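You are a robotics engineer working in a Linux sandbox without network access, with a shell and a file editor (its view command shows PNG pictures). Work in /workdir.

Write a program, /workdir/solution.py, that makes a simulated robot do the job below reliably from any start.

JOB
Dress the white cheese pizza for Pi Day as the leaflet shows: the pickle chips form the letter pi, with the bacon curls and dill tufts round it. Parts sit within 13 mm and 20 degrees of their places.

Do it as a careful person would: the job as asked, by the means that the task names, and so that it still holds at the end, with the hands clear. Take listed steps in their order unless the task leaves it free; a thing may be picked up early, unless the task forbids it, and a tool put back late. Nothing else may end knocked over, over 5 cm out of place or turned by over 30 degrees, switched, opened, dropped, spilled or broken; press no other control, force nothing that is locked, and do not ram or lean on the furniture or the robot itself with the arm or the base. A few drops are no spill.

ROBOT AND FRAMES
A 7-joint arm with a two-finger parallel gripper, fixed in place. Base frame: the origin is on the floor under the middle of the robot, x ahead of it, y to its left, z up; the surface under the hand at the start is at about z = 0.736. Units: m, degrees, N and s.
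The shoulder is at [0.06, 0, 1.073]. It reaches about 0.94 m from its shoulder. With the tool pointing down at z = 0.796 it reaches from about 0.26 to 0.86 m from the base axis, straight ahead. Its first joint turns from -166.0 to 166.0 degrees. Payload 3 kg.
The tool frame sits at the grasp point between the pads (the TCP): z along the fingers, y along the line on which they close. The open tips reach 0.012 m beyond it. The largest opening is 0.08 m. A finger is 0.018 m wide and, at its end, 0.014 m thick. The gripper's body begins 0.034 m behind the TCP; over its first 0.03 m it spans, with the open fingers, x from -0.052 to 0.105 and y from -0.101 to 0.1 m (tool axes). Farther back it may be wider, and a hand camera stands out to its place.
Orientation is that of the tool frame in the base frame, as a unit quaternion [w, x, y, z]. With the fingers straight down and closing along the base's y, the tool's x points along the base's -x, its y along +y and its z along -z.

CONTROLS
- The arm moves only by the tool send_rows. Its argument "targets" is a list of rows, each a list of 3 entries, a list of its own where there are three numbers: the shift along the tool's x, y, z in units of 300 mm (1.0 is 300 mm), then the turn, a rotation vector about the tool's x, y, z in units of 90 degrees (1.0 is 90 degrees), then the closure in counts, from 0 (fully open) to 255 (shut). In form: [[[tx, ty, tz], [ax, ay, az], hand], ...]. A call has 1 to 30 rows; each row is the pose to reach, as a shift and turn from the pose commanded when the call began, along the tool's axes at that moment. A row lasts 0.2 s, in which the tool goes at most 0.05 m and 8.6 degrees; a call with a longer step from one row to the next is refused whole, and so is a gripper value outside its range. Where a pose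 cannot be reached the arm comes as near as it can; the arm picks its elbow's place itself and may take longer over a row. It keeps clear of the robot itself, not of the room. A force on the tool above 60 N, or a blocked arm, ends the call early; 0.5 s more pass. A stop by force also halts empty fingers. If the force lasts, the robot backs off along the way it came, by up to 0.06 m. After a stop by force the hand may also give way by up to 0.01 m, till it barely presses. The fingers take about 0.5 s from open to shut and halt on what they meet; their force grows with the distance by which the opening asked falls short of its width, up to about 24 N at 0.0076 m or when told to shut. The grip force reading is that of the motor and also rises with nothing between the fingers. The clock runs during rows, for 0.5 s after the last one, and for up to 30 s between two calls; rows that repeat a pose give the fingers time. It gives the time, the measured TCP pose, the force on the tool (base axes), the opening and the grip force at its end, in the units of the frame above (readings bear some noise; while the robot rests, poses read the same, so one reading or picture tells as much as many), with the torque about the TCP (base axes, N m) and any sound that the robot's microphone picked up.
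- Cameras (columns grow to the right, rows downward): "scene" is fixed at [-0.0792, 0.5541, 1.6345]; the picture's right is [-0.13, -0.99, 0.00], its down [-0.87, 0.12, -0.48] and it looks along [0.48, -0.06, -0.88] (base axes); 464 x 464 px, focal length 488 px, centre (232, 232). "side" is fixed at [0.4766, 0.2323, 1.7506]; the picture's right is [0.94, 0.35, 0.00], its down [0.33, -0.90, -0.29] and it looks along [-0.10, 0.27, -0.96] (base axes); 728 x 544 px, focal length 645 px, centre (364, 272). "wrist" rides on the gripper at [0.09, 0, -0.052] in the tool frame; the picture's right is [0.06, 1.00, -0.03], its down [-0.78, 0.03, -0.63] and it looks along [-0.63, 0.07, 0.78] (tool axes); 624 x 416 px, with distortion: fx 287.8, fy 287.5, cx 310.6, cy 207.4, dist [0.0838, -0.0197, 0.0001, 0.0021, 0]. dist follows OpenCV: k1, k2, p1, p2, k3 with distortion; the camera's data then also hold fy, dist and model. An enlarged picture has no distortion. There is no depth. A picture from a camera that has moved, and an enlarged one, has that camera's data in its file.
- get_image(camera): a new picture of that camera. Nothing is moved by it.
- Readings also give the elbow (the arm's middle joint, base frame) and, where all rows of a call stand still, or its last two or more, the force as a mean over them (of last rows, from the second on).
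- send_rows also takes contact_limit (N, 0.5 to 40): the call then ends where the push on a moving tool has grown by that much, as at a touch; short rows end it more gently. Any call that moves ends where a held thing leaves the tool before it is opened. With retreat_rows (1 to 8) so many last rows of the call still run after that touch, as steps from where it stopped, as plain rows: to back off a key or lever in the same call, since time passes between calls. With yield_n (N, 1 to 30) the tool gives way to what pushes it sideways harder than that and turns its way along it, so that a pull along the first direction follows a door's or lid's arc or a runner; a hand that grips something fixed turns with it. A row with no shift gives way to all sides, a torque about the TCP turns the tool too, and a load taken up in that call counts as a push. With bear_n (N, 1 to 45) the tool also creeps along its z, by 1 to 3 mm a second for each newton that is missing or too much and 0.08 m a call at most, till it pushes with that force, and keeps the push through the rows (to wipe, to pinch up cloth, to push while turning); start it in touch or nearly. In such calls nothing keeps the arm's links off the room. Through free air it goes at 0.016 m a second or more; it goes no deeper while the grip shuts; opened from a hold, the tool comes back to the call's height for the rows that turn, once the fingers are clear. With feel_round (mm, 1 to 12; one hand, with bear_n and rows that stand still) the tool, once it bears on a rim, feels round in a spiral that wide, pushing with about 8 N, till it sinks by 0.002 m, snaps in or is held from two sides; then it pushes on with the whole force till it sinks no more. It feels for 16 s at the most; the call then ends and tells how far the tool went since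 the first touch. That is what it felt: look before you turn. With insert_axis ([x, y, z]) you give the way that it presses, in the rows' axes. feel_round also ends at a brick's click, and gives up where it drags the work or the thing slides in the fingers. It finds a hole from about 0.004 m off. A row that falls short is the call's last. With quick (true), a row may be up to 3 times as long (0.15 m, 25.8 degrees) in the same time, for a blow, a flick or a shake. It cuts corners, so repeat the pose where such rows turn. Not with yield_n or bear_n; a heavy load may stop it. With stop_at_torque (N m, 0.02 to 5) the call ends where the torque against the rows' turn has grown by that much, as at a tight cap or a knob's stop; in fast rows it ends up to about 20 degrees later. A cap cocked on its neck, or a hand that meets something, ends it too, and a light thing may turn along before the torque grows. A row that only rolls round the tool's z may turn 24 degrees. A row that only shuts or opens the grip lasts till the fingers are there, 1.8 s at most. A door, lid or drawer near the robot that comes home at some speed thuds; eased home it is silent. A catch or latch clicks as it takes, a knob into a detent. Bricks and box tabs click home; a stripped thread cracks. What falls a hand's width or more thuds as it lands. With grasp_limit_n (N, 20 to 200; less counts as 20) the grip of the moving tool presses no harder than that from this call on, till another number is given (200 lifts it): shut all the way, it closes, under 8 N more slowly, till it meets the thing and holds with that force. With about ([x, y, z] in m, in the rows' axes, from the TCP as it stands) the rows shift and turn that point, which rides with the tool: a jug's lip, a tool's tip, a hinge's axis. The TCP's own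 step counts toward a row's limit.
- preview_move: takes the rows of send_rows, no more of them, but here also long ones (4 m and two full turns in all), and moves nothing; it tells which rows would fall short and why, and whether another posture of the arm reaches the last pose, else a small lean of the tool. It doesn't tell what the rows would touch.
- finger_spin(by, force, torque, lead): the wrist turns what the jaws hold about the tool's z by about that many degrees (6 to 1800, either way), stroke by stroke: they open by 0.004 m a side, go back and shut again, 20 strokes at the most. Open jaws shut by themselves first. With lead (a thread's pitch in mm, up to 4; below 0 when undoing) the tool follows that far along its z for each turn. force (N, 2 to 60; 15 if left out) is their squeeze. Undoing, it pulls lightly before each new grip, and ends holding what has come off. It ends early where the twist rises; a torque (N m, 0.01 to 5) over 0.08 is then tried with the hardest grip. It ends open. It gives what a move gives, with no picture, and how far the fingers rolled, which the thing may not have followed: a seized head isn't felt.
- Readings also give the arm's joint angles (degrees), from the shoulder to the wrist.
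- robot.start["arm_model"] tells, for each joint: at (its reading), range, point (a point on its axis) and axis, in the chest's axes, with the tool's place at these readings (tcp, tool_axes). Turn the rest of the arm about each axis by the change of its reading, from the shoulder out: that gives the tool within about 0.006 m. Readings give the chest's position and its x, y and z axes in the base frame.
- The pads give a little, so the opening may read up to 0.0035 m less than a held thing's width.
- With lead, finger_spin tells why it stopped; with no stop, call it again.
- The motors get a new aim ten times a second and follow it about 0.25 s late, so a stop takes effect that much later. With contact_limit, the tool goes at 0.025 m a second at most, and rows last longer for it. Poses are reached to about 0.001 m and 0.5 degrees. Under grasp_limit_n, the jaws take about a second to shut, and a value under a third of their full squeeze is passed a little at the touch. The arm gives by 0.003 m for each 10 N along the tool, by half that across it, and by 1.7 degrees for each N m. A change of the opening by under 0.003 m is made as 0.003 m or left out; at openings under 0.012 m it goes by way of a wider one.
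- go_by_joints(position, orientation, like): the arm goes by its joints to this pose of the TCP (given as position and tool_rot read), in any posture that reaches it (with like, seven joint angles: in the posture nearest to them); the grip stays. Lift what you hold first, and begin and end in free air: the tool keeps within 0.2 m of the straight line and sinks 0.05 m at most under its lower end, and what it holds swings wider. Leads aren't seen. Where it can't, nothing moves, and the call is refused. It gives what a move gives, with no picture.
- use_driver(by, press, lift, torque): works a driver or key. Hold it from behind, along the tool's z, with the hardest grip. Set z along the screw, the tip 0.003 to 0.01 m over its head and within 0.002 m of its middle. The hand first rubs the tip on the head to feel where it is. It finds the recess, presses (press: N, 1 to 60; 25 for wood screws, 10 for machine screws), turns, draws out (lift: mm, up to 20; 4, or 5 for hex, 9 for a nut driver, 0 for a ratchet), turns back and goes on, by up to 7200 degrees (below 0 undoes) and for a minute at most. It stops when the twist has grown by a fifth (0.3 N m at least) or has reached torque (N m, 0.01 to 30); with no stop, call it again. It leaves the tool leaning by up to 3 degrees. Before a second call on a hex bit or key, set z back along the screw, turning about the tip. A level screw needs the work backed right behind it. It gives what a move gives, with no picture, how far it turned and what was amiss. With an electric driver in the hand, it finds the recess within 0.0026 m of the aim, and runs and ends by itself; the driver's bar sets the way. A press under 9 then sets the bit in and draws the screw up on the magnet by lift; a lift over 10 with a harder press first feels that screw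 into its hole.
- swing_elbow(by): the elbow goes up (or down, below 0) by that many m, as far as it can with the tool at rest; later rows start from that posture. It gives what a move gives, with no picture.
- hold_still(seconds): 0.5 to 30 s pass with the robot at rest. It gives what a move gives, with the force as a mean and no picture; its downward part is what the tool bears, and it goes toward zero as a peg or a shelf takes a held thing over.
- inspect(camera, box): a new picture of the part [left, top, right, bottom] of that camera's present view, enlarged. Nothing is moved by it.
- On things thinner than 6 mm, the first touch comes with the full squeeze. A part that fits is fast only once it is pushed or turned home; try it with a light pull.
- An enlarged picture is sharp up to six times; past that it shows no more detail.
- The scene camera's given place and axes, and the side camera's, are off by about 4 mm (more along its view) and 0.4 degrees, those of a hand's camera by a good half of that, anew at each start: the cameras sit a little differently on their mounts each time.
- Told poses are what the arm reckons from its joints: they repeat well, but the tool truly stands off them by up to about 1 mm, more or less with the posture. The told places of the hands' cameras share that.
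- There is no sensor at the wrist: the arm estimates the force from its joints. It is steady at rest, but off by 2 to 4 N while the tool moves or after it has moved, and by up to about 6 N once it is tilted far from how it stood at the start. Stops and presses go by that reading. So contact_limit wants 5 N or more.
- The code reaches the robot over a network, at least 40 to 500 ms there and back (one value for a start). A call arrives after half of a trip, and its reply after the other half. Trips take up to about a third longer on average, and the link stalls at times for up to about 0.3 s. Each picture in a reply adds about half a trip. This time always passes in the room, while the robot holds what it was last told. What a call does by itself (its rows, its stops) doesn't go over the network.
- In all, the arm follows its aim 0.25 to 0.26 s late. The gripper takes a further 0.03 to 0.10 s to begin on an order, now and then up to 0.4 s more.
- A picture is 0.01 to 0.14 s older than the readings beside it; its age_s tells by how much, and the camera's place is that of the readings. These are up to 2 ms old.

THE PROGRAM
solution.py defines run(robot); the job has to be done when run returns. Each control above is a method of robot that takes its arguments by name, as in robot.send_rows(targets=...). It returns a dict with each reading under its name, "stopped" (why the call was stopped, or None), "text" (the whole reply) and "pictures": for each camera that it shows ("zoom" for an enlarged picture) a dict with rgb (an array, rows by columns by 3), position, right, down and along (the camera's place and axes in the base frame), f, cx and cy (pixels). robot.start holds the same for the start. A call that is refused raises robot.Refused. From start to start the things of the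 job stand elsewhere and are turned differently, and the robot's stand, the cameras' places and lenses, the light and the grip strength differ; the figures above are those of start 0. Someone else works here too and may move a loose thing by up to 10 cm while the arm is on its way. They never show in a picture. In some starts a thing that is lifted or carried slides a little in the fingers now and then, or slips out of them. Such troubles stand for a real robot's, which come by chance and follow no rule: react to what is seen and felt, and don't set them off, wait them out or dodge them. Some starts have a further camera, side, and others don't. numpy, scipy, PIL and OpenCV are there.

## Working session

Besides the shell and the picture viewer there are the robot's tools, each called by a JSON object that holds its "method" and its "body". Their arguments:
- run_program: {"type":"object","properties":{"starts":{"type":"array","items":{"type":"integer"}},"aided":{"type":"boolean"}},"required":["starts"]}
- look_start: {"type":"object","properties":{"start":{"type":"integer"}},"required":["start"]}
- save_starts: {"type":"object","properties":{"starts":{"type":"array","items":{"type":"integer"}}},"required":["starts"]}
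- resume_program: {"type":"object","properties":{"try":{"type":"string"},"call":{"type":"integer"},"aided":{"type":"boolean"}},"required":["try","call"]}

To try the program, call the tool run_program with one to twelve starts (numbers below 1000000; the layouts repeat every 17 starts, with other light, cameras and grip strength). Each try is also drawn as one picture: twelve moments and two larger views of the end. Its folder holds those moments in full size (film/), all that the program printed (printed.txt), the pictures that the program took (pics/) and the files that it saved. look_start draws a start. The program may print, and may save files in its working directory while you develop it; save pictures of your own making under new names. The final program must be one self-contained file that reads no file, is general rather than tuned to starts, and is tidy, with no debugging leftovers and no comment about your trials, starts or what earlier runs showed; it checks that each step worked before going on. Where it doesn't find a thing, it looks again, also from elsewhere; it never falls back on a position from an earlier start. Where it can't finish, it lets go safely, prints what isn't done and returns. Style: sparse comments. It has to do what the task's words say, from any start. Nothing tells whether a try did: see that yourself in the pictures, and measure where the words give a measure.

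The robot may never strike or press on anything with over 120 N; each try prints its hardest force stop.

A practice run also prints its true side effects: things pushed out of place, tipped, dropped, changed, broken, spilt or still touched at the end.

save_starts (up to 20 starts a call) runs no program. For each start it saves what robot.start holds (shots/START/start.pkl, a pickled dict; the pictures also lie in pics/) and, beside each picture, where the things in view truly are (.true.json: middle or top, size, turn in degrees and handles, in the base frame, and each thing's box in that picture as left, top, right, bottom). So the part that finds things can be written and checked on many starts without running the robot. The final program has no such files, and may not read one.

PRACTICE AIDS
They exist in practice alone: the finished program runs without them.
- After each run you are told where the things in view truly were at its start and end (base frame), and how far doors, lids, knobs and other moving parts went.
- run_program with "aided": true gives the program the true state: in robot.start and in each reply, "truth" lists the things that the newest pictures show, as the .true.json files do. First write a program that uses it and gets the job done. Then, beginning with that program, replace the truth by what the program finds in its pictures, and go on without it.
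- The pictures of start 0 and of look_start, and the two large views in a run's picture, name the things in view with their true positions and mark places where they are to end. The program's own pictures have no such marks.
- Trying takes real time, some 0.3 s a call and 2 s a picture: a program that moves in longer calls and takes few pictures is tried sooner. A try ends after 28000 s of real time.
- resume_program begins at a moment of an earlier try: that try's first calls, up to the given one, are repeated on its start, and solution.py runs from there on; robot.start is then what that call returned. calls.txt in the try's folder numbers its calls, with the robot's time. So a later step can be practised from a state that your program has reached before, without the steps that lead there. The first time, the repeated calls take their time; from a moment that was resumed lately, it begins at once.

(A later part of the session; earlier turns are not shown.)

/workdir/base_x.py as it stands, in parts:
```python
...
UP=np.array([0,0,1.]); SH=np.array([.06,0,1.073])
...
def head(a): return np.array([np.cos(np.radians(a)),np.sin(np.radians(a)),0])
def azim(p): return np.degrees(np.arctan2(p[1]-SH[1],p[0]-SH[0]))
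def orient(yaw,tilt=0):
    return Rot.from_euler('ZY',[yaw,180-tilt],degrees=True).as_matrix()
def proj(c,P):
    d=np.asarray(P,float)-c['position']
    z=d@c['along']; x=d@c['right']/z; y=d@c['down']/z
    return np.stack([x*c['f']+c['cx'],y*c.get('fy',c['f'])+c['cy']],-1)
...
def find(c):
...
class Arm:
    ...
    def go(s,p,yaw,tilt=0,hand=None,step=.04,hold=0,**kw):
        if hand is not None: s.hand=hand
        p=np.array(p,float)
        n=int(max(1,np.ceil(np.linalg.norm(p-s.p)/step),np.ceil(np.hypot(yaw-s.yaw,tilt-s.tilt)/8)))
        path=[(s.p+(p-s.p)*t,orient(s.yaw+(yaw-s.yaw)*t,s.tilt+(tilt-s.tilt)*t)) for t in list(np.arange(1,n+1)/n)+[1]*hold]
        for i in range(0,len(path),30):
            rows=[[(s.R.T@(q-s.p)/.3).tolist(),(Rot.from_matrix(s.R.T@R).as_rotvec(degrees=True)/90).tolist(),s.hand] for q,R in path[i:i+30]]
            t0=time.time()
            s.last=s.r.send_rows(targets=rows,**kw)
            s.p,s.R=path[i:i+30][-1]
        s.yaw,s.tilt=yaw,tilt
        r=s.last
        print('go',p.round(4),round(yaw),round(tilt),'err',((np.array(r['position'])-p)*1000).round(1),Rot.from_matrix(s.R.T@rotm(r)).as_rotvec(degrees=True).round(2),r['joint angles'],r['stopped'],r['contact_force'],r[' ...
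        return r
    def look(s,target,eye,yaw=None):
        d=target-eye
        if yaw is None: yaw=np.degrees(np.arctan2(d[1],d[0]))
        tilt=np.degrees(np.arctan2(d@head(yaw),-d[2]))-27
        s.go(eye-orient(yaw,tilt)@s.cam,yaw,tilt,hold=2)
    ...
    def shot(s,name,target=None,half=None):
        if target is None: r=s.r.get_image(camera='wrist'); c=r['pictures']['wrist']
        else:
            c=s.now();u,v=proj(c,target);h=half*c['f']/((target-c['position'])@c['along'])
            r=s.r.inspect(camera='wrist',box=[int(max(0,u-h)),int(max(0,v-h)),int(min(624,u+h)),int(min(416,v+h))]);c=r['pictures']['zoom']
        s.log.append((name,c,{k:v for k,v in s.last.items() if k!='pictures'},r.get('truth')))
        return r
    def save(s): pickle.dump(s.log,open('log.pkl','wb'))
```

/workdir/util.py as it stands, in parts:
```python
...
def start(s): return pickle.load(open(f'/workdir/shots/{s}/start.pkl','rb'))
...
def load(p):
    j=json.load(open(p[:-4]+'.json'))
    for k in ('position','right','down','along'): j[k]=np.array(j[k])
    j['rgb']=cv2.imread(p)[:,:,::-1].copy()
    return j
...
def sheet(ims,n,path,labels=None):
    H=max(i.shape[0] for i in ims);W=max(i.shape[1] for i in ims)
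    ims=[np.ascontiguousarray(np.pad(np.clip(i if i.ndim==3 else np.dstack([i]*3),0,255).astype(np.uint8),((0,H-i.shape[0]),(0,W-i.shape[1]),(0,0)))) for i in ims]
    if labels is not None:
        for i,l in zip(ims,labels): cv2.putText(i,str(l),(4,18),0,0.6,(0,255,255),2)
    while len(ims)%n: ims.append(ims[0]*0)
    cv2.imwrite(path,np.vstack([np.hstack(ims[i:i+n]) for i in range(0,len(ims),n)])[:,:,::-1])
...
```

View /workdir/v/a.png

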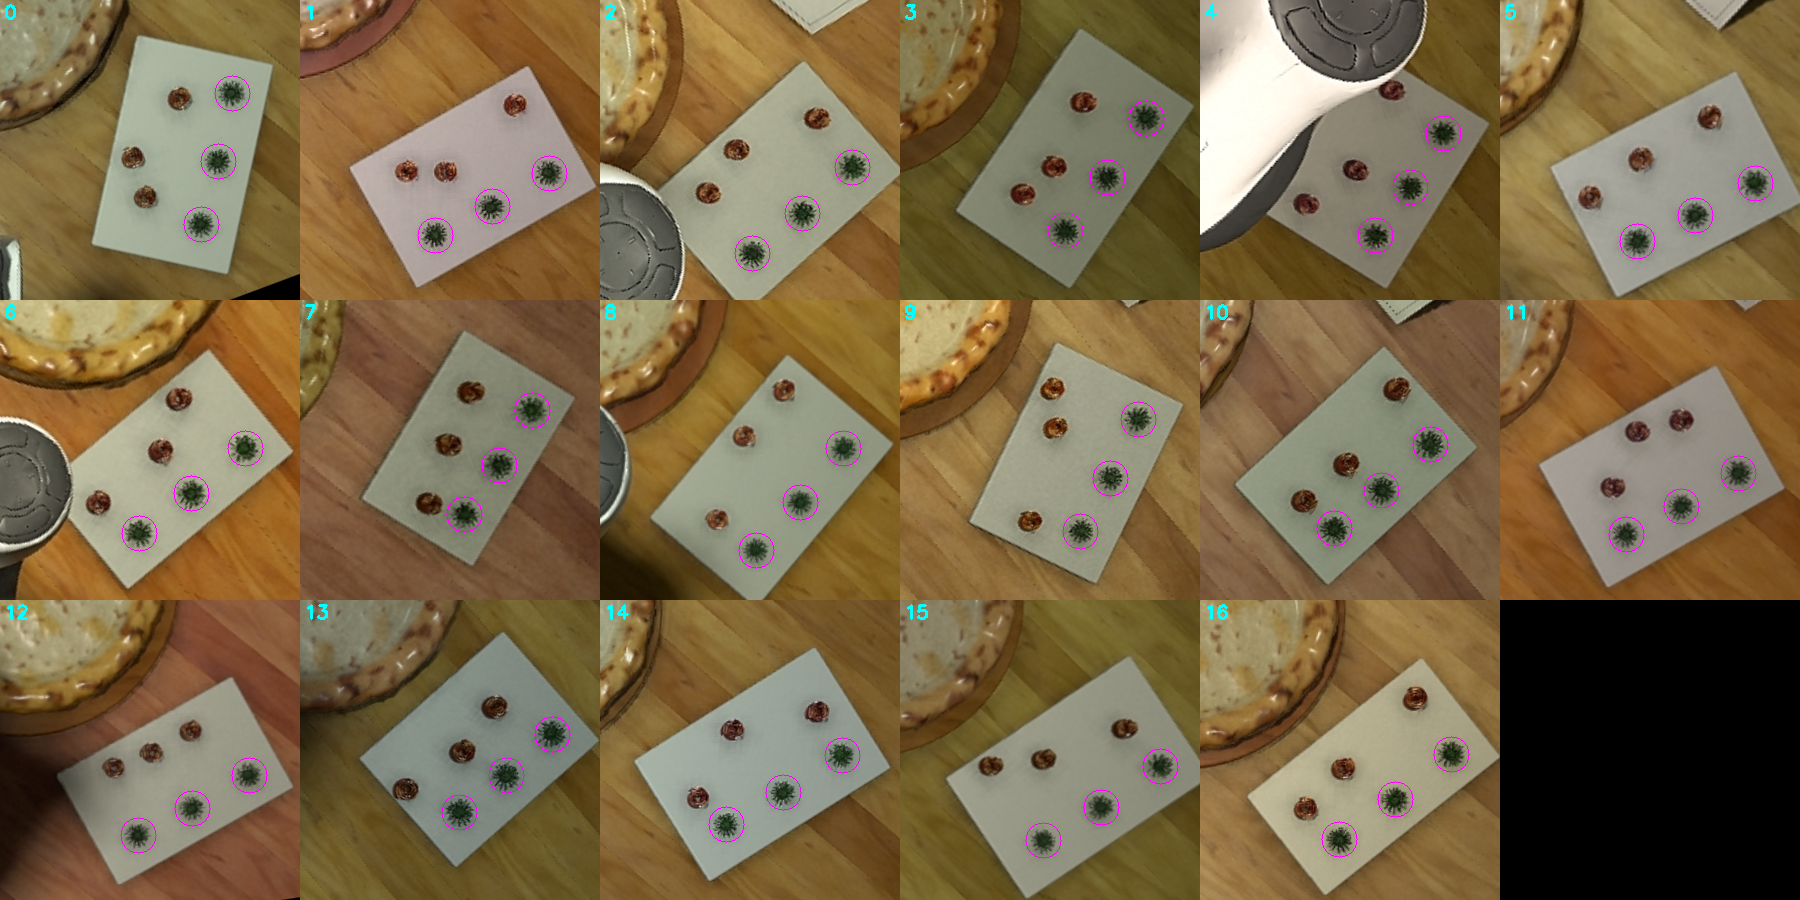

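```bash
cd /workdir; cat base_x.py > solution.py; python3 - <<'E'
s=open('solution.py').read()
a=s.index("        print('go'");b=s.index("\n",a)
s=s[:a]+"        if np.linalg.norm(np.array(r['position'])-p)>.0012 or r['stopped']: print('go',p.round(4),round(yaw),round(tilt),'err',((np.array(r['position'])-p)*1000).round(1),r['joint angles'],r['stopped'])"+s[b:]
s+='''
def cnt(w): return int(round(255*(1-w/.08)))
def run(robot):
    a=Arm(robot); P=find(robot.start['pictures']['scene']); az=azim(P); e=head(az)
    t=robot.start['truth']
    def rd(n):
        r=a.last; print(n,r['position'],r['contact_force'],r.get('mean force'),'w',r['width'],r['grip_force'],r['stopped'])
    C=[np.array(x['centre']) for x in t]; zb=t[0]['foot_top_z'][0]
    S=(C[0]+C[1]+C[4]+C[5])/4; S[2]=zb+.012
    a.go(S+.15*UP,azim(S),0,hand=255); a.go(S+.008*UP,azim(S),0,hold=3); rd('above')
    a.go(S-.006*UP,azim(S),0,step=.0006,contact_limit=5); print(a.last['text']); print(list(a.last))
    a.last=robot.hold_still(seconds=.6); rd('still')
    a.last=robot.send_rows(targets=[[[0,0,-.01/.3],[0,0,0],255]]*3); rd('up10')
    a.p=np.array(a.last['position'])
    for k,(i,sq) in enumerate([(0,.001),(1,.002),(2,.004),(13,.002)]):
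        B=C[i].copy();B[2]=zb+.014;d=t[i]['size'][0]
        a.go(a.p*[1,1,0]+.87*UP,a.yaw,0);a.go(B+.11*UP,azim(B),0,hand=cnt(d+.012)); a.go(B+.02*UP,azim(B)); a.go(B,azim(B),step=.01,hold=1); rd('open %.4f'%(d+.012))
        a.go(B,azim(B),hand=cnt(d-sq),hold=3); rd('shut %.4f'%(d-sq))
        a.go(B+.11*UP,azim(B),step=.025); rd('lift'); a.shot('held',a.p,.035)
        Q=P+head(az+90)*(k-1.5)*.045-.03*e; Q[2]=zb+.075
        a.go(Q+.04*UP,az); a.go(Q-.02*UP,az,hold=2); a.shot('held',a.p,.05)
        a.go(Q-.055*UP,az,step=.0012,contact_limit=5); rd('down')
        a.p=np.array(a.last['position'])
        a.go(a.p,az,hand=cnt(d+.005),hold=3); rd('rel'); a.go(Q+.04*UP,az,step=.02); a.shot('put',Q-.06*UP,.06)
    B=np.array([.8026+.04+.0405,.252+.0055-.001,zb+.017]); y=azim(B)+180
    a.go(B+.13*UP-.12*head(azim(B)),y,-27,hand=cnt(.045))
    for d in (.06,.03,.015): a.go(B-orient(y,-27)[:,2]*d,y,-27,step=.015,hold=2); a.shot('far',B-.01*UP,.05)
    a.go(B,y,-27,step=.008,hold=2); rd('dill'); print(a.last['joint angles'])
    for w in (.032,.028,.024,.020,.016):
        a.go(B,y,-27,hand=cnt(w),hold=3); rd('dill %.3f'%w)
        if a.last['width']>w+.001: break
    a.go(B-orient(y,-27)[:,2]*.06,y,-27,step=.015); a.shot('held',a.p,.035); rd('lift')
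    a.go(B+.13*UP-.12*head(azim(B)),y,-27)
    Q=P+.04*e;Q[2]=zb+.075
    a.go(Q+.05*UP,az+180,-27);a.go(Q-.03*UP,az+180,-27);a.shot('held',a.p,.05)
    c=robot.start['pictures']['scene'];u,v=proj(c,Q);a.log.append(('scene',robot.inspect(camera='scene',box=[int(u-60),int(v-60),int(u+60),int(v+60)])['pictures']['zoom']))
    a.go(Q-.06*UP,az+180,-27,step=.0012,contact_limit=5); rd('down');a.p=np.array(a.last['position'])
    a.go(a.p,az+180,-27,hand=cnt(.04),hold=3);a.go(Q+.05*UP,az+180,-27); a.shot('put',Q-.06*UP,.06)
    a.look(P,P-.36*e+.5*UP); a.shot('overz',P,.17)
    a.save()
'''
open('solution.py','w').write(s)
E
```

```text
(no output)
```

{"method": "run_program", "body": {"starts": [10], "aided": true}}

```text
start 10: the program ran to its end; ended at 173 s after 86 calls; force stops 0; side effects: none; picture: runs/008_start10/film.png
truly, at the start (base frame, m): pickle chip middle [0.339, 0.561, 0.754], turned -55.0 degrees; pickle chip middle [0.309, 0.608, 0.754], turned -103.0 degrees; pickle chip middle [0.282, 0.655, 0.754], turned 137.0 degrees; pickle chip middle [0.259, 0.702, 0.754], turned -156.0 degrees; pickle chip middle [0.387, 0.589, 0.754], turned 83.0 degrees; pickle chip middle [0.359, 0.634, 0.754], turned -63.0 degrees; pickle chip middle [0.331, 0.682, 0.754], turned -41.0 degrees; pickle chip middle [0.306, 0.732, 0.754], turned 143.0 degrees; pickle chip middle [0.436, 0.616, 0.754], turned -159.0 degrees; pickle chip middle [0.409, 0.662, 0.754], turned 126.0 degrees; pickle chip middle [0.379, 0.709, 0.754], turned -59.0 degrees; pickle chip middle [0.353, 0.757, 0.754], turned -124.0 degrees; pickle chip middle [0.482, 0.641, 0.754], turned 173.0 degrees; bacon curl middle [0.757, 0.202, 0.757], turned -110.0 degrees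; bacon curl middle [0.8, 0.239, 0.757], turned -158.0 degrees; bacon curl middle [0.851, 0.315, 0.757], turned -118.0 degrees
truly, at the end (base frame, m): pickle chip middle [0.578, 0.34, 0.776], turned -75.0 degrees; pickle chip middle [0.551, 0.376, 0.776], turned -131.0 degrees; pickle chip middle [0.521, 0.411, 0.776], turned 108.0 degrees; pickle chip middle [0.259, 0.702, 0.754], turned -156.0 degrees; pickle chip middle [0.387, 0.589, 0.754], turned 83.0 degrees; pickle chip middle [0.359, 0.634, 0.754], turned -63.0 degrees; pickle chip middle [0.331, 0.682, 0.754], turned -41.0 degrees; pickle chip middle [0.306, 0.732, 0.754], turned 143.0 degrees; pickle chip middle [0.436, 0.616, 0.754], turned -159.0 degrees; pickle chip middle [0.409, 0.662, 0.754], turned 126.0 degrees; pickle chip middle [0.379, 0.709, 0.754], turned -59.0 degrees; pickle chip middle [0.353, 0.757, 0.754], turned -124.0 degrees; pickle chip middle [0.482, 0.641, 0.754], turned 173.0 degrees; bacon curl middle [0.493, 0.445, 0.778], turned -87.0 degrees; bacon curl middle [0.8, 0.239, 0.757], turned -158.0 degrees; bacon curl middle [0.851, 0.315, 0.757], turned -118.0 degrees
 on the row's line, as far along as the tool got
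down [0.5194, 0.4108, 0.784] [-0.1, -1.6, 0.9] None w 0.026 4.5 stopped in row 20: the force on the tool changed by as much as was asked; the commanded pose now lies on the row's line, as far along as the tool got
rel [0.5194, 0.4109, 0.784] [-0.1, -1.6, 0.7] [-0.18, -1.5, 0.67] w 0.033 0.0 None
open 0.0360 [0.7573, 0.2018, 0.7639] [-0.8, -1.7, 1.3] None w 0.0361 0.1 None
shut 0.0220 [0.7573, 0.2017, 0.7639] [-0.8, -1.7, 1.2] [-0.84, -1.73, 1.3] w 0.0232 3.2 None
lift [0.7573, 0.2014, 0.8736] [-0.4, -2.2, -0.6] None w 0.0232 2.7 None
go [0.4913 0.4453 0.865 ] 40 0 err [ 0.9 -1.   0.3] [31.3, 29.0, 15.1, 111.7, -11.5, 40.6, 13.6] None
go [0.4913 0.4453 0.77  ] 40 0 err [ 0.7 -0.  14.6] [33.2, 38.5, 12.6, 110.0, -14.4, 32.9, 15.5] stopped in row 20: the force on the tool changed by as much as was asked; the commanded pose now lies on the row's line, as far along as the tool got
down [0.492, 0.4453, 0.7846] [-1.4, -1.1, 0.1] None w 0.0232 2.6 stopped in row 20: the force on the tool changed by as much as was asked; the commanded pose now lies on the row's line, as far along as the tool got
rel [0.492, 0.4453, 0.7847] [-1.3, -1.3, -0.2] [-1.42, -1.21, -0.01] w 0.0294 0.0 None
go [0.8766 0.2545 0.7804] 197 -27 err [-0.7 -0.9 -0.7] [1.5, 76.9, 28.7, 52.1, -42.9, 31.5, -162.3] None
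dill [0.8824, 0.2559, 0.7669] [-0.9, -2.1, -2.0] [-0.8, -1.97, -1.98] w 0.0454 0.0 None
[3.4, 81.7, 29.1, 44.7, -41.7, 33.4, -164.9]
dill 0.032 [0.8824, 0.2559, 0.7669] [-0.6, -2.2, -2.0] [-0.8, -2.25, -2.06] w 0.0322 0.0 None
dill 0.028 [0.8824, 0.2559, 0.7669] [-0.9, -2.2, -2.2] [-0.8, -2.26, -2.08] w 0.0283 0.0 None
dill 0.024 [0.8824, 0.2559, 0.7669] [-1.0, -2.4, -2.2] [-0.79, -2.28, -2.07] w 0.0244 0.1 None
dill 0.020 [0.8824, 0.2559, 0.7669] [-0.9, -2.3, -2.3] [-0.8, -2.28, -2.08] w 0.0224 5.1 None
go [0.8571 0.2484 0.8205] 197 -27 err [-0.4 -0.8 -1. ] [-2.2, 66.4, 28.3, 66.5, -44.3, 28.6, -157.8] None
lift [0.8567, 0.2476, 0.8195] [-0.3, -1.7, -1.7] None w 0.0224 4.7 None
go [0.5883 0.438  0.765 ] 220 -27 err [ 0.  -0.  20.8] [15.5, 47.7, 19.5, 104.0, -68.7, 8.5, -127.4] stopped in row 11: the force on the tool changed by as much as was asked; the commanded pose now lies on the row's line, as far along as the tool got
down [0.5883, 0.438, 0.7858] [-2.4, -0.4, -0.1] None w 0.0224 5.0 stopped in row 11: the force on the tool changed by as much as was asked; the commanded pose now lies on the row's line, as far along as the tool got
```

```bash
cd /workdir; head -48 runs/008_start10/printed.txt | cut -c1-170; python3 -c "
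from util import *
L=pickle.load(open(f'runs/008_start10/log.pkl','rb'))
print([l[0] for l in L])
L=[L[i] for i in (0,1,2,7,9,10,12,14,15,16,17,19)]
sheet([cv2.resize((255*(l[1]['rgb']/255.)**.6),None,fx=.85,fy=.85,interpolation=cv2.INTER_AREA) for l in L],3,f'v/a.png',[l[0] for l in L])
"
```

```text
above [0.349, 0.5982, 0.7703] [-0.4, -0.6, -0.1] [-0.49, -0.64, -0.06] w 0.0 17.9 None
go [0.3485 0.598  0.756 ] 64 0 err [0.3 0.  5.9] [46.5, 48.5, 19.2, 97.3, -23.5, 38.2, 14.3] stopped in row 19: the force on the tool changed by as much as was asked; the
clock: 11.2
position: [0.3488, 0.598, 0.7619]
tool_rot: [0.0, -0.531, 0.848, 0.0]
contact_force: [-1.3, -1.7, 0.7]
torque: [0.29, -0.05, -0.1]
width: 0.0
grip_force: 18.1
joint angles: [46.5, 48.5, 19.2, 97.3, -23.5, 38.2, 14.3]
elbow: [0.239, 0.228, 1.2239]
joints allow a turn about the tool's z of: [150.0, -240.0]
chest position: [0.0001, -0.0002, 1.073]
chest axes: [[1.0, 0.0, 0.0], [0.0, 1.0, 0.0], [0.0, 0.0, 1.0]]
stopped in row 19: the force on the tool changed by as much as was asked; the commanded pose now lies on the row's line, as far along as the tool got
['stopped', 'text', 'clock', 'position', 'tool_rot', 'contact_force', 'torque', 'width', 'grip_force', 'joint angles', 'elbow', "joints allow a turn about the tool's z of
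still [0.3489, 0.5981, 0.7619] [-0.9, -1.4, 0.0] [-1.03, -1.35, 0.23] w 0.0 18.4 None
up10 [0.3487, 0.5977, 0.7715] [-0.8, -1.1, -0.2] [-0.65, -0.87, -0.11] w 0.0 17.9 None
open 0.0400 [0.3393, 0.5612, 0.7638] [-0.4, -0.5, 1.3] None w 0.04 0.0 None
shut 0.0270 [0.3394, 0.5612, 0.764] [-0.3, -0.6, 1.4] [-0.3, -0.52, 1.39] w 0.0274 1.4 None
lift [0.3388, 0.561, 0.8738] [-0.2, -1.5, -1.0] None w 0.0274 1.3 None
go [0.5775 0.3414 0.77  ] 40 0 err [-0.4  0.7 13.1] [21.6, 38.6, 11.8, 109.9, -13.9, 32.8, 2.9] stopped in row 22: the force on the tool changed by as much as was asked; 
down [0.5771, 0.3421, 0.7831] [-1.0, -0.3, -0.4] None w 0.0274 0.3 stopped in row 22: the force on the tool changed by as much as was asked; the commanded pose now lies o
rel [0.5768, 0.3423, 0.7831] [-1.8, 0.9, -0.9] [-1.71, 0.77, -0.63] w 0.0333 0.1 None
open 0.0400 [0.3091, 0.6077, 0.7641] [0.1, 0.0, 0.9] None w 0.0395 0.1 None
shut 0.0260 [0.3091, 0.6077, 0.7642] [-0.1, 0.0, 1.0] [0.03, -0.02, 1.01] w 0.0249 1.3 None
lift [0.3093, 0.6074, 0.8743] [0.5, 0.3, 0.1] None w 0.0249 1.5 None
go [0.5488 0.376  0.865 ] 40 0 err [ 0.1 -1.2 -0.2] [22.9, 28.6, 15.0, 112.5, -10.6, 40.3, 4.7] None
go [0.5488 0.376  0.77  ] 40 0 err [ 0.6 -0.2 13. ] [25.2, 38.3, 12.2, 110.6, -13.9, 32.5, 6.9] stopped in row 21: the force on the tool changed by as much as was asked; 
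down [0.5494, 0.3758, 0.783] [-1.1, -1.4, -0.6] None w 0.0249 1.7 stopped in row 21: the force on the tool changed by as much as was asked; the commanded pose now lies on
rel [0.5494, 0.3759, 0.7831] [-0.6, -0.9, -0.1] [-0.64, -1.03, -0.29] w 0.033 0.1 None
open 0.0400 [0.282, 0.6551, 0.7644] [-2.5, -1.0, -0.1] None w 0.04 0.1 None
shut 0.0240 [0.2821, 0.655, 0.7643] [-2.4, -1.2, -0.1] [-2.46, -1.21, -0.05] w 0.026 4.9 None
lift [0.2824, 0.6549, 0.8746] [0.2, -1.2, -0.7] None w 0.026 4.4 None
go [0.52   0.4107 0.77  ] 40 0 err [-0.6  0.1 14. ] [29.4, 38.1, 12.3, 110.9, -14.4, 32.3, 11.7] stopped in row 20: the force on the tool changed by as much as was asked;
down [0.5194, 0.4108, 0.784] [-0.1, -1.6, 0.9] None w 0.026 4.5 stopped in row 20: the force on the tool changed by as much as was asked; the commanded pose now lies on t
rel [0.5194, 0.4109, 0.784] [-0.1, -1.6, 0.7] [-0.18, -1.5, 0.67] w 0.033 0.0 None
open 0.0360 [0.7573, 0.2018, 0.7639] [-0.8, -1.7, 1.3] None w 0.0361 0.1 None
shut 0.0220 [0.7573, 0.2017, 0.7639] [-0.8, -1.7, 1.2] [-0.84, -1.73, 1.3] w 0.0232 3.2 None
lift [0.7573, 0.2014, 0.8736] [-0.4, -2.2, -0.6] None w 0.0232 2.7 None
go [0.4913 0.4453 0.865 ] 40 0 err [ 0.9 -1.   0.3] [31.3, 29.0, 15.1, 111.7, -11.5, 40.6, 13.6] None
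go [0.4913 0.4453 0.77  ] 40 0 err [ 0.7 -0.  14.6] [33.2, 38.5, 12.6, 110.0, -14.4, 32.9, 15.5] stopped in row 20: the force on the tool changed by as much as was asked;
down [0.492, 0.4453, 0.7846] [-1.4, -1.1, 0.1] None w 0.0232 2.6 stopped in row 20: the force on the tool changed by as much as was asked; the commanded pose now lies on 
rel [0.492, 0.4453, 0.7847] [-1.3, -1.3, -0.2] [-1.42, -1.21, -0.01] w 0.0294 0.0 None
go [0.8766 0.2545 0.7804] 197 -27 err [-0.7 -0.9 -0.7] [1.5, 76.9, 28.7, 52.1, -42.9, 31.5, -162.3] None
dill [0.8824, 0.2559, 0.7669] [-0.9, -2.1, -2.0] [-0.8, -1.97, -1.98] w 0.0454 0.0 None
[3.4, 81.7, 29.1, 44.7, -41.7, 33.4, -164.9]
dill 0.032 [0.8824, 0.2559, 0.7669] [-0.6, -2.2, -2.0] [-0.8, -2.25, -2.06] w 0.0322 0.0 None
['held', 'held', 'put', 'held', 'held', 'put', 'held', 'held', 'put', 'held', 'held', 'put', 'far', 'far', 'far', 'held', 'held', 'scene', 'put', 'overz']
```

View /workdir/v/a.png

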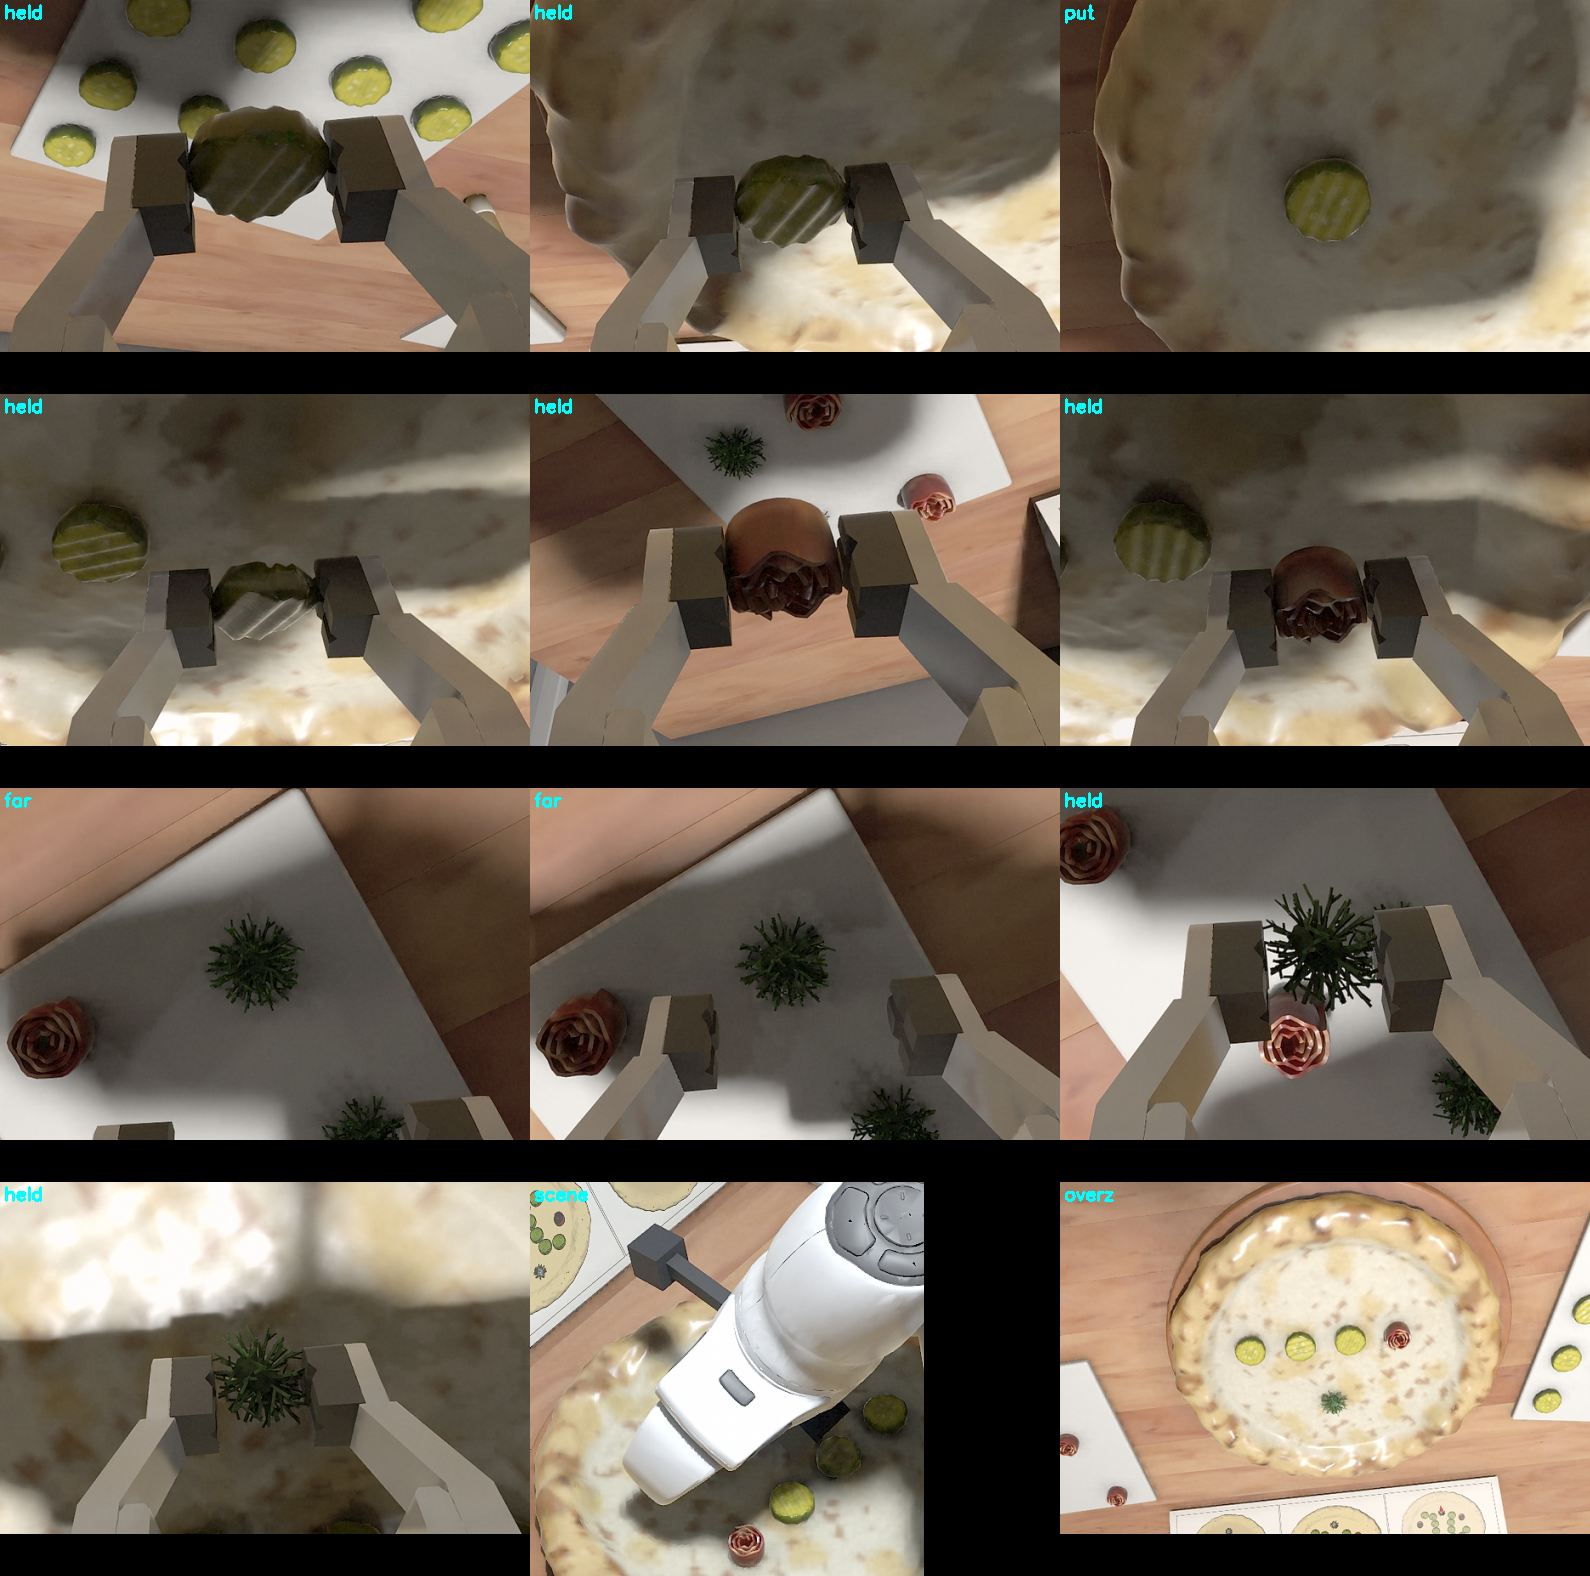

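```bash
cd /workdir; python3 -c "
from util import *
L=pickle.load(open(f'runs/008_start10/log.pkl','rb'))
L=[L[i] for i in (3,4,6,7)]
sheet([cv2.resize((255*(l[1]['rgb'][90:350,110:510]/255.)**.5),None,fx=1.5,fy=1.5) for l in L],2,f'v/a.png',[l[0] for l in L])
"
```

```text
(no output)
```

View /workdir/v/a.png

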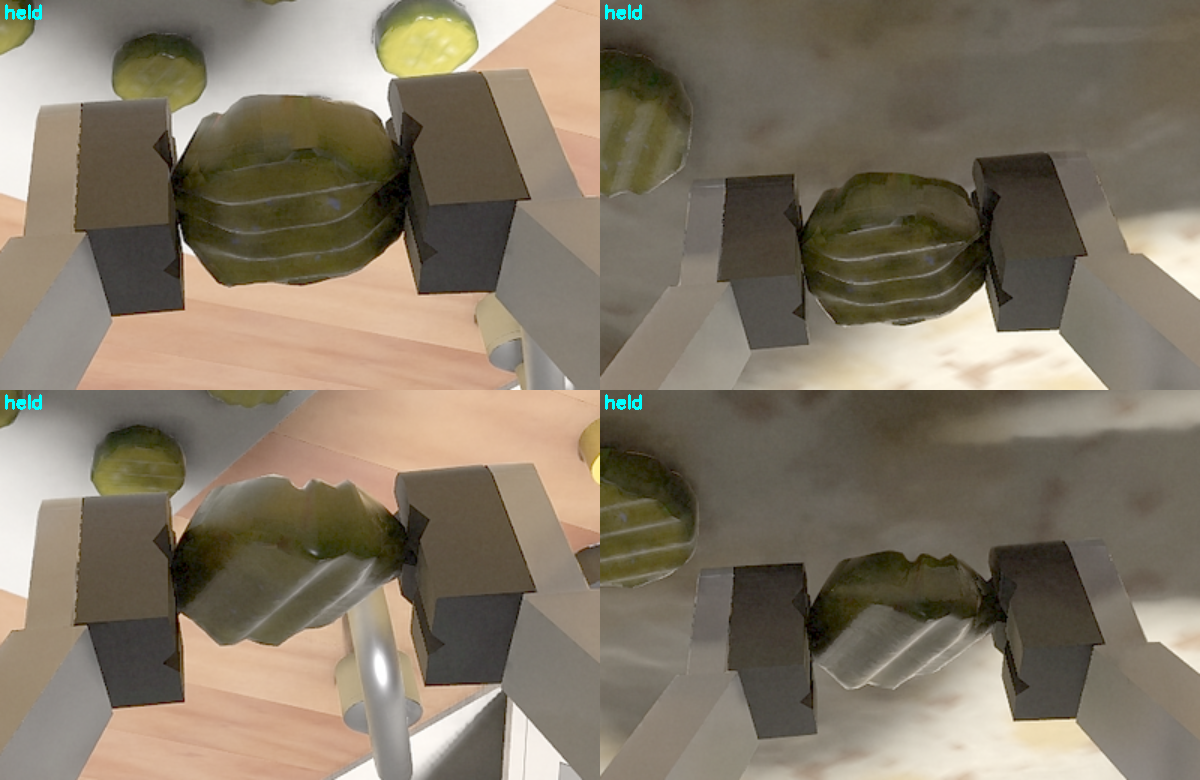

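```bash
cd /workdir; python3 - <<'E'
s=open('solution.py').read()
s=s[:s.index('def run(robot)')]
open('base_y.py','w').write(s)
s+='''
def run(robot):
    a=Arm(robot); t=robot.start['truth']
    C=[np.array(x['centre']) for x in t]; zb=t[0]['foot_top_z'][0]
    out=[]
    for i,dy in [(1,0),(2,0),(5,45),(6,-45),(13,0)]:
        B=C[i].copy();B[2]=zb+.014;d=t[i]['size'][0];y=azim(B)+dy
        a.go(a.p*[1,1,0]+.87*UP,a.yaw,0);a.go(B+.11*UP,y,0,hand=cnt(d+.012)); a.go(B+.02*UP,y); a.go(B,y,step=.01,hold=1)
        out.append(f'part {i} d {d} ridge-rel {(t[i]["yaw"]-y)%180:.0f}')
        for op,sq in [(.012,.001),(.012,.002),(.012,.002),(.005,.002),(.005,.0015),(.012,.003),(.005,.003),(.012,.001)]:
            a.go(B,y,hand=cnt(d+op));w0=a.last['width']
            t0=a.last['clock'];a.go(B,y,hand=cnt(d-sq));r=a.last
            q=robot.hold_still(seconds=1.5)
            out.append(f"  open {80*(1-cnt(d+op)/255):.1f}->{w0*1e3:.1f} ask {80*(1-cnt(d-sq)/255):.1f} got {r['width']*1e3:.1f} {r['grip_force']}N later {q['width']*1e3:.1f} {q['grip_force']}N")
            if op>.01 and sq>.0015: a.shot(f"{i} {q['width']*1e3:.1f} {q['grip_force']}N",B-.008*UP,.02)
        a.go(B,y,hand=cnt(d+.012)); a.shot('after',B-.008*UP,.02)
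    a.go(B+.1*UP,y)
    open('out.txt','w').write('\\n'.join(out)); a.save()
'''
open('solution.py','w').write(s)
E
```

```text
(no output)
```

{"method": "run_program", "body": {"starts": [10], "aided": true}}

```text
start 10: the program ran to its end; ended at 274 s after 166 calls; force stops 0; side effects: none; picture: runs/009_start10/film.png
truly, at the start (base frame, m): pickle chip middle [0.339, 0.561, 0.754], turned -55.0 degrees; pickle chip middle [0.309, 0.608, 0.754], turned -103.0 degrees; pickle chip middle [0.282, 0.655, 0.754], turned 137.0 degrees; pickle chip middle [0.259, 0.702, 0.754], turned -156.0 degrees; pickle chip middle [0.387, 0.589, 0.754], turned 83.0 degrees; pickle chip middle [0.359, 0.634, 0.754], turned -63.0 degrees; pickle chip middle [0.331, 0.682, 0.754], turned -41.0 degrees; pickle chip middle [0.306, 0.732, 0.754], turned 143.0 degrees; pickle chip middle [0.436, 0.616, 0.754], turned -159.0 degrees; pickle chip middle [0.409, 0.662, 0.754], turned 126.0 degrees; pickle chip middle [0.379, 0.709, 0.754], turned -59.0 degrees; pickle chip middle [0.353, 0.757, 0.754], turned -124.0 degrees; pickle chip middle [0.482, 0.641, 0.754], turned 173.0 degrees; bacon curl middle [0.757, 0.202, 0.757], turned -110.0 degrees; bacon curl middle [0.8, 0.239, 0.757], turned -158.0 degrees; bacon curl middle [0.851, 0.315, 0.757], turned -118.0 degrees
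truly, at the end (base frame, m): pickle chip middle [0.339, 0.561, 0.754], turned -55.0 degrees; pickle chip middle [0.311, 0.608, 0.754], turned -104.0 degrees; pickle chip middle [0.283, 0.655, 0.754], turned 146.0 degrees; pickle chip middle [0.259, 0.702, 0.754], turned -156.0 degrees; pickle chip middle [0.387, 0.589, 0.754], turned 83.0 degrees; pickle chip middle [0.361, 0.633, 0.754], turned -64.0 degrees; pickle chip middle [0.335, 0.683, 0.754], turned -57.0 degrees; pickle chip middle [0.306, 0.732, 0.754], turned 143.0 degrees; pickle chip middle [0.436, 0.616, 0.754], turned -159.0 degrees; pickle chip middle [0.409, 0.662, 0.754], turned 126.0 degrees; pickle chip middle [0.379, 0.709, 0.754], turned -59.0 degrees; pickle chip middle [0.353, 0.757, 0.754], turned -124.0 degrees; pickle chip middle [0.482, 0.641, 0.754], turned 173.0 degrees; bacon curl middle [0.757, 0.203, 0.757], turned -111.0 degrees; bacon curl middle [0.8, 0.239, 0.757], turned -158.0 degrees; bacon curl middle [0.851, 0.315, 0.757], turned -118.0 degrees
ommanded pose is now the measured one
go [0.359 0.634 0.874] 110 0 err [ 0.9  0.8 -0.1] [40.8, 44.4, 29.7, 88.8, -25.3, 53.8, -31.3] None
go [0.359 0.634 0.764] 110 0 err [0.1 0.7 0.6] [44.1, 55.4, 25.1, 86.1, -29.3, 45.3, -29.2] stopped in row 1: the held thing left the tool; the commanded pose is now the measured one
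go [0.331 0.682 0.764] 23 0 err [-0.2  0.2  0.2] [59.5, 57.9, 11.8, 76.1, -13.4, 47.3, 51.4] stopped in row 1: the held thing left the tool; the commanded pose is now the measured one
go [0.757 0.202 0.874] 16 0 err [ 2.9  2.4 -1.2] [12.2, 45.2, 5.2, 80.8, -4.0, 54.4, 1.5] None
go [0.757 0.202 0.784] 16 0 err [ 2.2  1.9 -1.7] [12.7, 54.2, 4.6, 79.0, -4.7, 47.1, 1.9] None
go [0.757 0.202 0.764] 16 0 err [ 1.8  1.8 -1.3] [12.8, 56.4, 4.4, 78.1, -4.8, 45.8, 1.9] None
go [0.757 0.202 0.764] 16 0 err [ 1.8  1.7 -2. ] [12.8, 56.5, 4.4, 78.1, -4.8, 45.7, 1.9] None
go [0.757 0.202 0.764] 16 0 err [ 1.7  1.7 -2. ] [12.9, 56.5, 4.3, 78.1, -4.7, 45.7, 2.3] None
go [0.757 0.202 0.764] 16 0 err [ 1.7  1.8 -1.8] [12.9, 56.4, 4.3, 78.1, -4.7, 45.8, 2.3] None
go [0.757 0.202 0.764] 16 0 err [ 1.8  1.8 -1.7] [12.9, 56.4, 4.3, 78.1, -4.7, 45.8, 2.3] None
go [0.757 0.202 0.764] 16 0 err [ 1.8  1.8 -1.7] [12.9, 56.4, 4.3, 78.1, -4.7, 45.8, 2.3] None
go [0.757 0.202 0.764] 16 0 err [ 1.8  1.8 -1.7] [12.9, 56.4, 4.3, 78.1, -4.7, 45.8, 2.3] None
go [0.757 0.202 0.764] 16 0 err [ 1.8  1.8 -1.7] [12.9, 56.4, 4.3, 78.1, -4.7, 45.8, 2.3] None
go [0.757 0.202 0.764] 16 0 err [ 1.8  1.8 -1.7] [12.9, 56.4, 4.3, 78.1, -4.7, 45.8, 2.3] None
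go [0.757 0.202 0.764] 16 0 err [ 1.8  1.8 -1.7] [12.9, 56.4, 4.3, 78.1, -4.7, 45.8, 2.3] None
go [0.757 0.202 0.764] 16 0 err [ 1.8  1.8 -1.7] [12.9, 56.4, 4.3, 78.1, -4.7, 45.8, 2.3] None
go [0.757 0.202 0.764] 16 0 err [ 1.8  1.8 -1.7] [12.9, 56.4, 4.3, 78.1, -4.7, 45.8, 2.3] None
go [0.757 0.202 0.764] 16 0 err [ 1.8  1.8 -1.7] [12.9, 56.4, 4.3, 78.1, -4.7, 45.8, 2.3] None
go [0.757 0.202 0.764] 16 0 err [ 1.8  1.8 -1.7] [12.9, 56.4, 4.3, 78.1, -4.7, 45.8, 2.3] None
go [0.757 0.202 0.764] 16 0 err [ 1.8  1.8 -1.7] [12.9, 56.4, 4.3, 78.1, -4.7, 45.8, 2.3] None
go [0.757 0.202 0.764] 16 0 err [ 1.8  1.8 -1.7] [12.9, 56.4, 4.3, 78.1, -4.7, 45.8, 2.3] None
go [0.757 0.202 0.764] 16 0 err [ 1.8  1.8 -1.7] [12.9, 56.4, 4.3, 78.1, -4.7, 45.8, 2.3] None
go [0.757 0.202 0.764] 16 0 err [ 1.8  1.8 -1.7] [12.9, 56.4, 4.3, 78.1, -4.7, 45.8, 2.3] None
go [0.757 0.202 0.864] 16 0 err [ 2.1  2.  -1.7] [12.4, 45.9, 4.9, 81.1, -4.1, 53.3, 2.1] None
```

```bash
cd /workdir; cat runs/009_start10/out.txt; python3 -c "
from util import *
L=pickle.load(open(f'runs/009_start10/log.pkl','rb'))
sheet([cv2.resize((255*(l[1]['rgb']/255.)**.5),None,fx=.55,fy=.55) for l in L],4,f'v/a.png',[l[0] for l in L])
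"
```

```text
part 1 d 0.028 ridge-rel 9
  open 39.8->40.0 ask 27.0 got 27.7 1.6N later 27.7 2.1N
  open 39.8->39.8 ask 26.0 got 26.0 0.9N later 26.0 0.7N
  open 39.8->40.0 ask 26.0 got 26.6 0.8N later 26.6 0.5N
  open 32.9->32.5 ask 26.0 got 25.2 1.7N later 25.2 1.9N
  open 32.9->33.3 ask 26.4 got 27.7 2.9N later 26.6 1.4N
  open 39.8->39.5 ask 25.1 got 24.1 2.6N later 24.1 3.2N
  open 32.9->33.0 ask 25.1 got 25.5 0.5N later 25.5 1.4N
  open 39.8->39.5 ask 27.0 got 25.2 1.8N later 25.2 1.4N
part 2 d 0.028 ridge-rel 66
  open 39.8->40.3 ask 27.0 got 26.3 2.6N later 26.3 2.6N
  open 39.8->40.3 ask 26.0 got 26.6 0.9N later 26.6 1.1N
  open 39.8->39.8 ask 26.0 got 26.3 1.2N later 26.3 1.3N
  open 32.9->33.3 ask 26.0 got 25.8 6.6N later 25.8 6.8N
  open 32.9->32.8 ask 26.4 got 26.3 1.3N later 26.3 0.7N
  open 39.8->39.5 ask 25.1 got 25.8 2.8N later 25.8 1.8N
  open 32.9->32.8 ask 25.1 got 25.8 2.4N later 25.8 1.7N
  open 39.8->39.8 ask 27.0 got 27.4 1.1N later 27.4 1.3N
part 5 d 0.028 ridge-rel 7
  open 39.8->39.5 ask 27.0 got 25.5 1.9N later 25.5 1.5N
  open 39.8->39.5 ask 26.0 got 24.4 2.1N later 24.4 1.7N
  open 39.8->39.5 ask 26.0 got 25.8 0.4N later 25.8 1.0N
  open 32.9->32.8 ask 26.0 got 26.3 1.2N later 26.3 0.6N
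  open 32.9->33.3 ask 26.4 got 26.6 1.0N later 26.6 0.9N
  open 39.8->39.8 ask 25.1 got 25.5 0.9N later 25.5 1.6N
  open 32.9->33.3 ask 25.1 got 24.4 3.0N later 24.4 3.1N
  open 39.8->39.5 ask 27.0 got 25.5 1.2N later 25.5 1.4N
part 6 d 0.028 ridge-rel 116
  open 39.8->39.5 ask 27.0 got 26.3 2.6N later 26.3 3.0N
  open 39.8->40.3 ask 26.0 got 26.0 7.4N later 25.8 7.1N
  open 39.8->39.8 ask 26.0 got 26.3 0.6N later 26.3 1.1N
  open 32.9->33.3 ask 26.0 got 26.6 1.7N later 26.6 0.8N
  open 32.9->32.5 ask 26.4 got 27.7 2.6N later 24.9 3.8N
  open 39.8->39.8 ask 25.1 got 25.5 1.5N later 25.5 1.7N
  open 32.9->33.3 ask 25.1 got 24.9 4.3N later 24.9 4.4N
  open 39.8->39.8 ask 27.0 got 27.7 2.6N later 27.7 2.5N
part 13 d 0.024 ridge-rel 54
  open 36.1->35.8 ask 22.9 got 23.5 1.3N later 23.5 1.7N
  open 36.1->36.4 ask 22.0 got 23.0 3.4N later 23.0 3.5N
  open 36.1->36.1 ask 22.0 got 23.2 2.4N later 23.2 2.8N
  open 28.9->29.1 ask 22.0 got 23.2 2.6N later 23.2 2.6N
  open 28.9->29.4 ask 22.6 got 23.2 2.2N later 23.2 2.2N
  open 36.1->36.4 ask 21.0 got 23.0 4.2N later 23.0 4.2N
  open 28.9->29.1 ask 21.0 got 23.0 4.8N later 23.0 4.3N
  open 36.1->35.8 ask 22.9 got 23.5 1.6N later 23.5 1.5N
```

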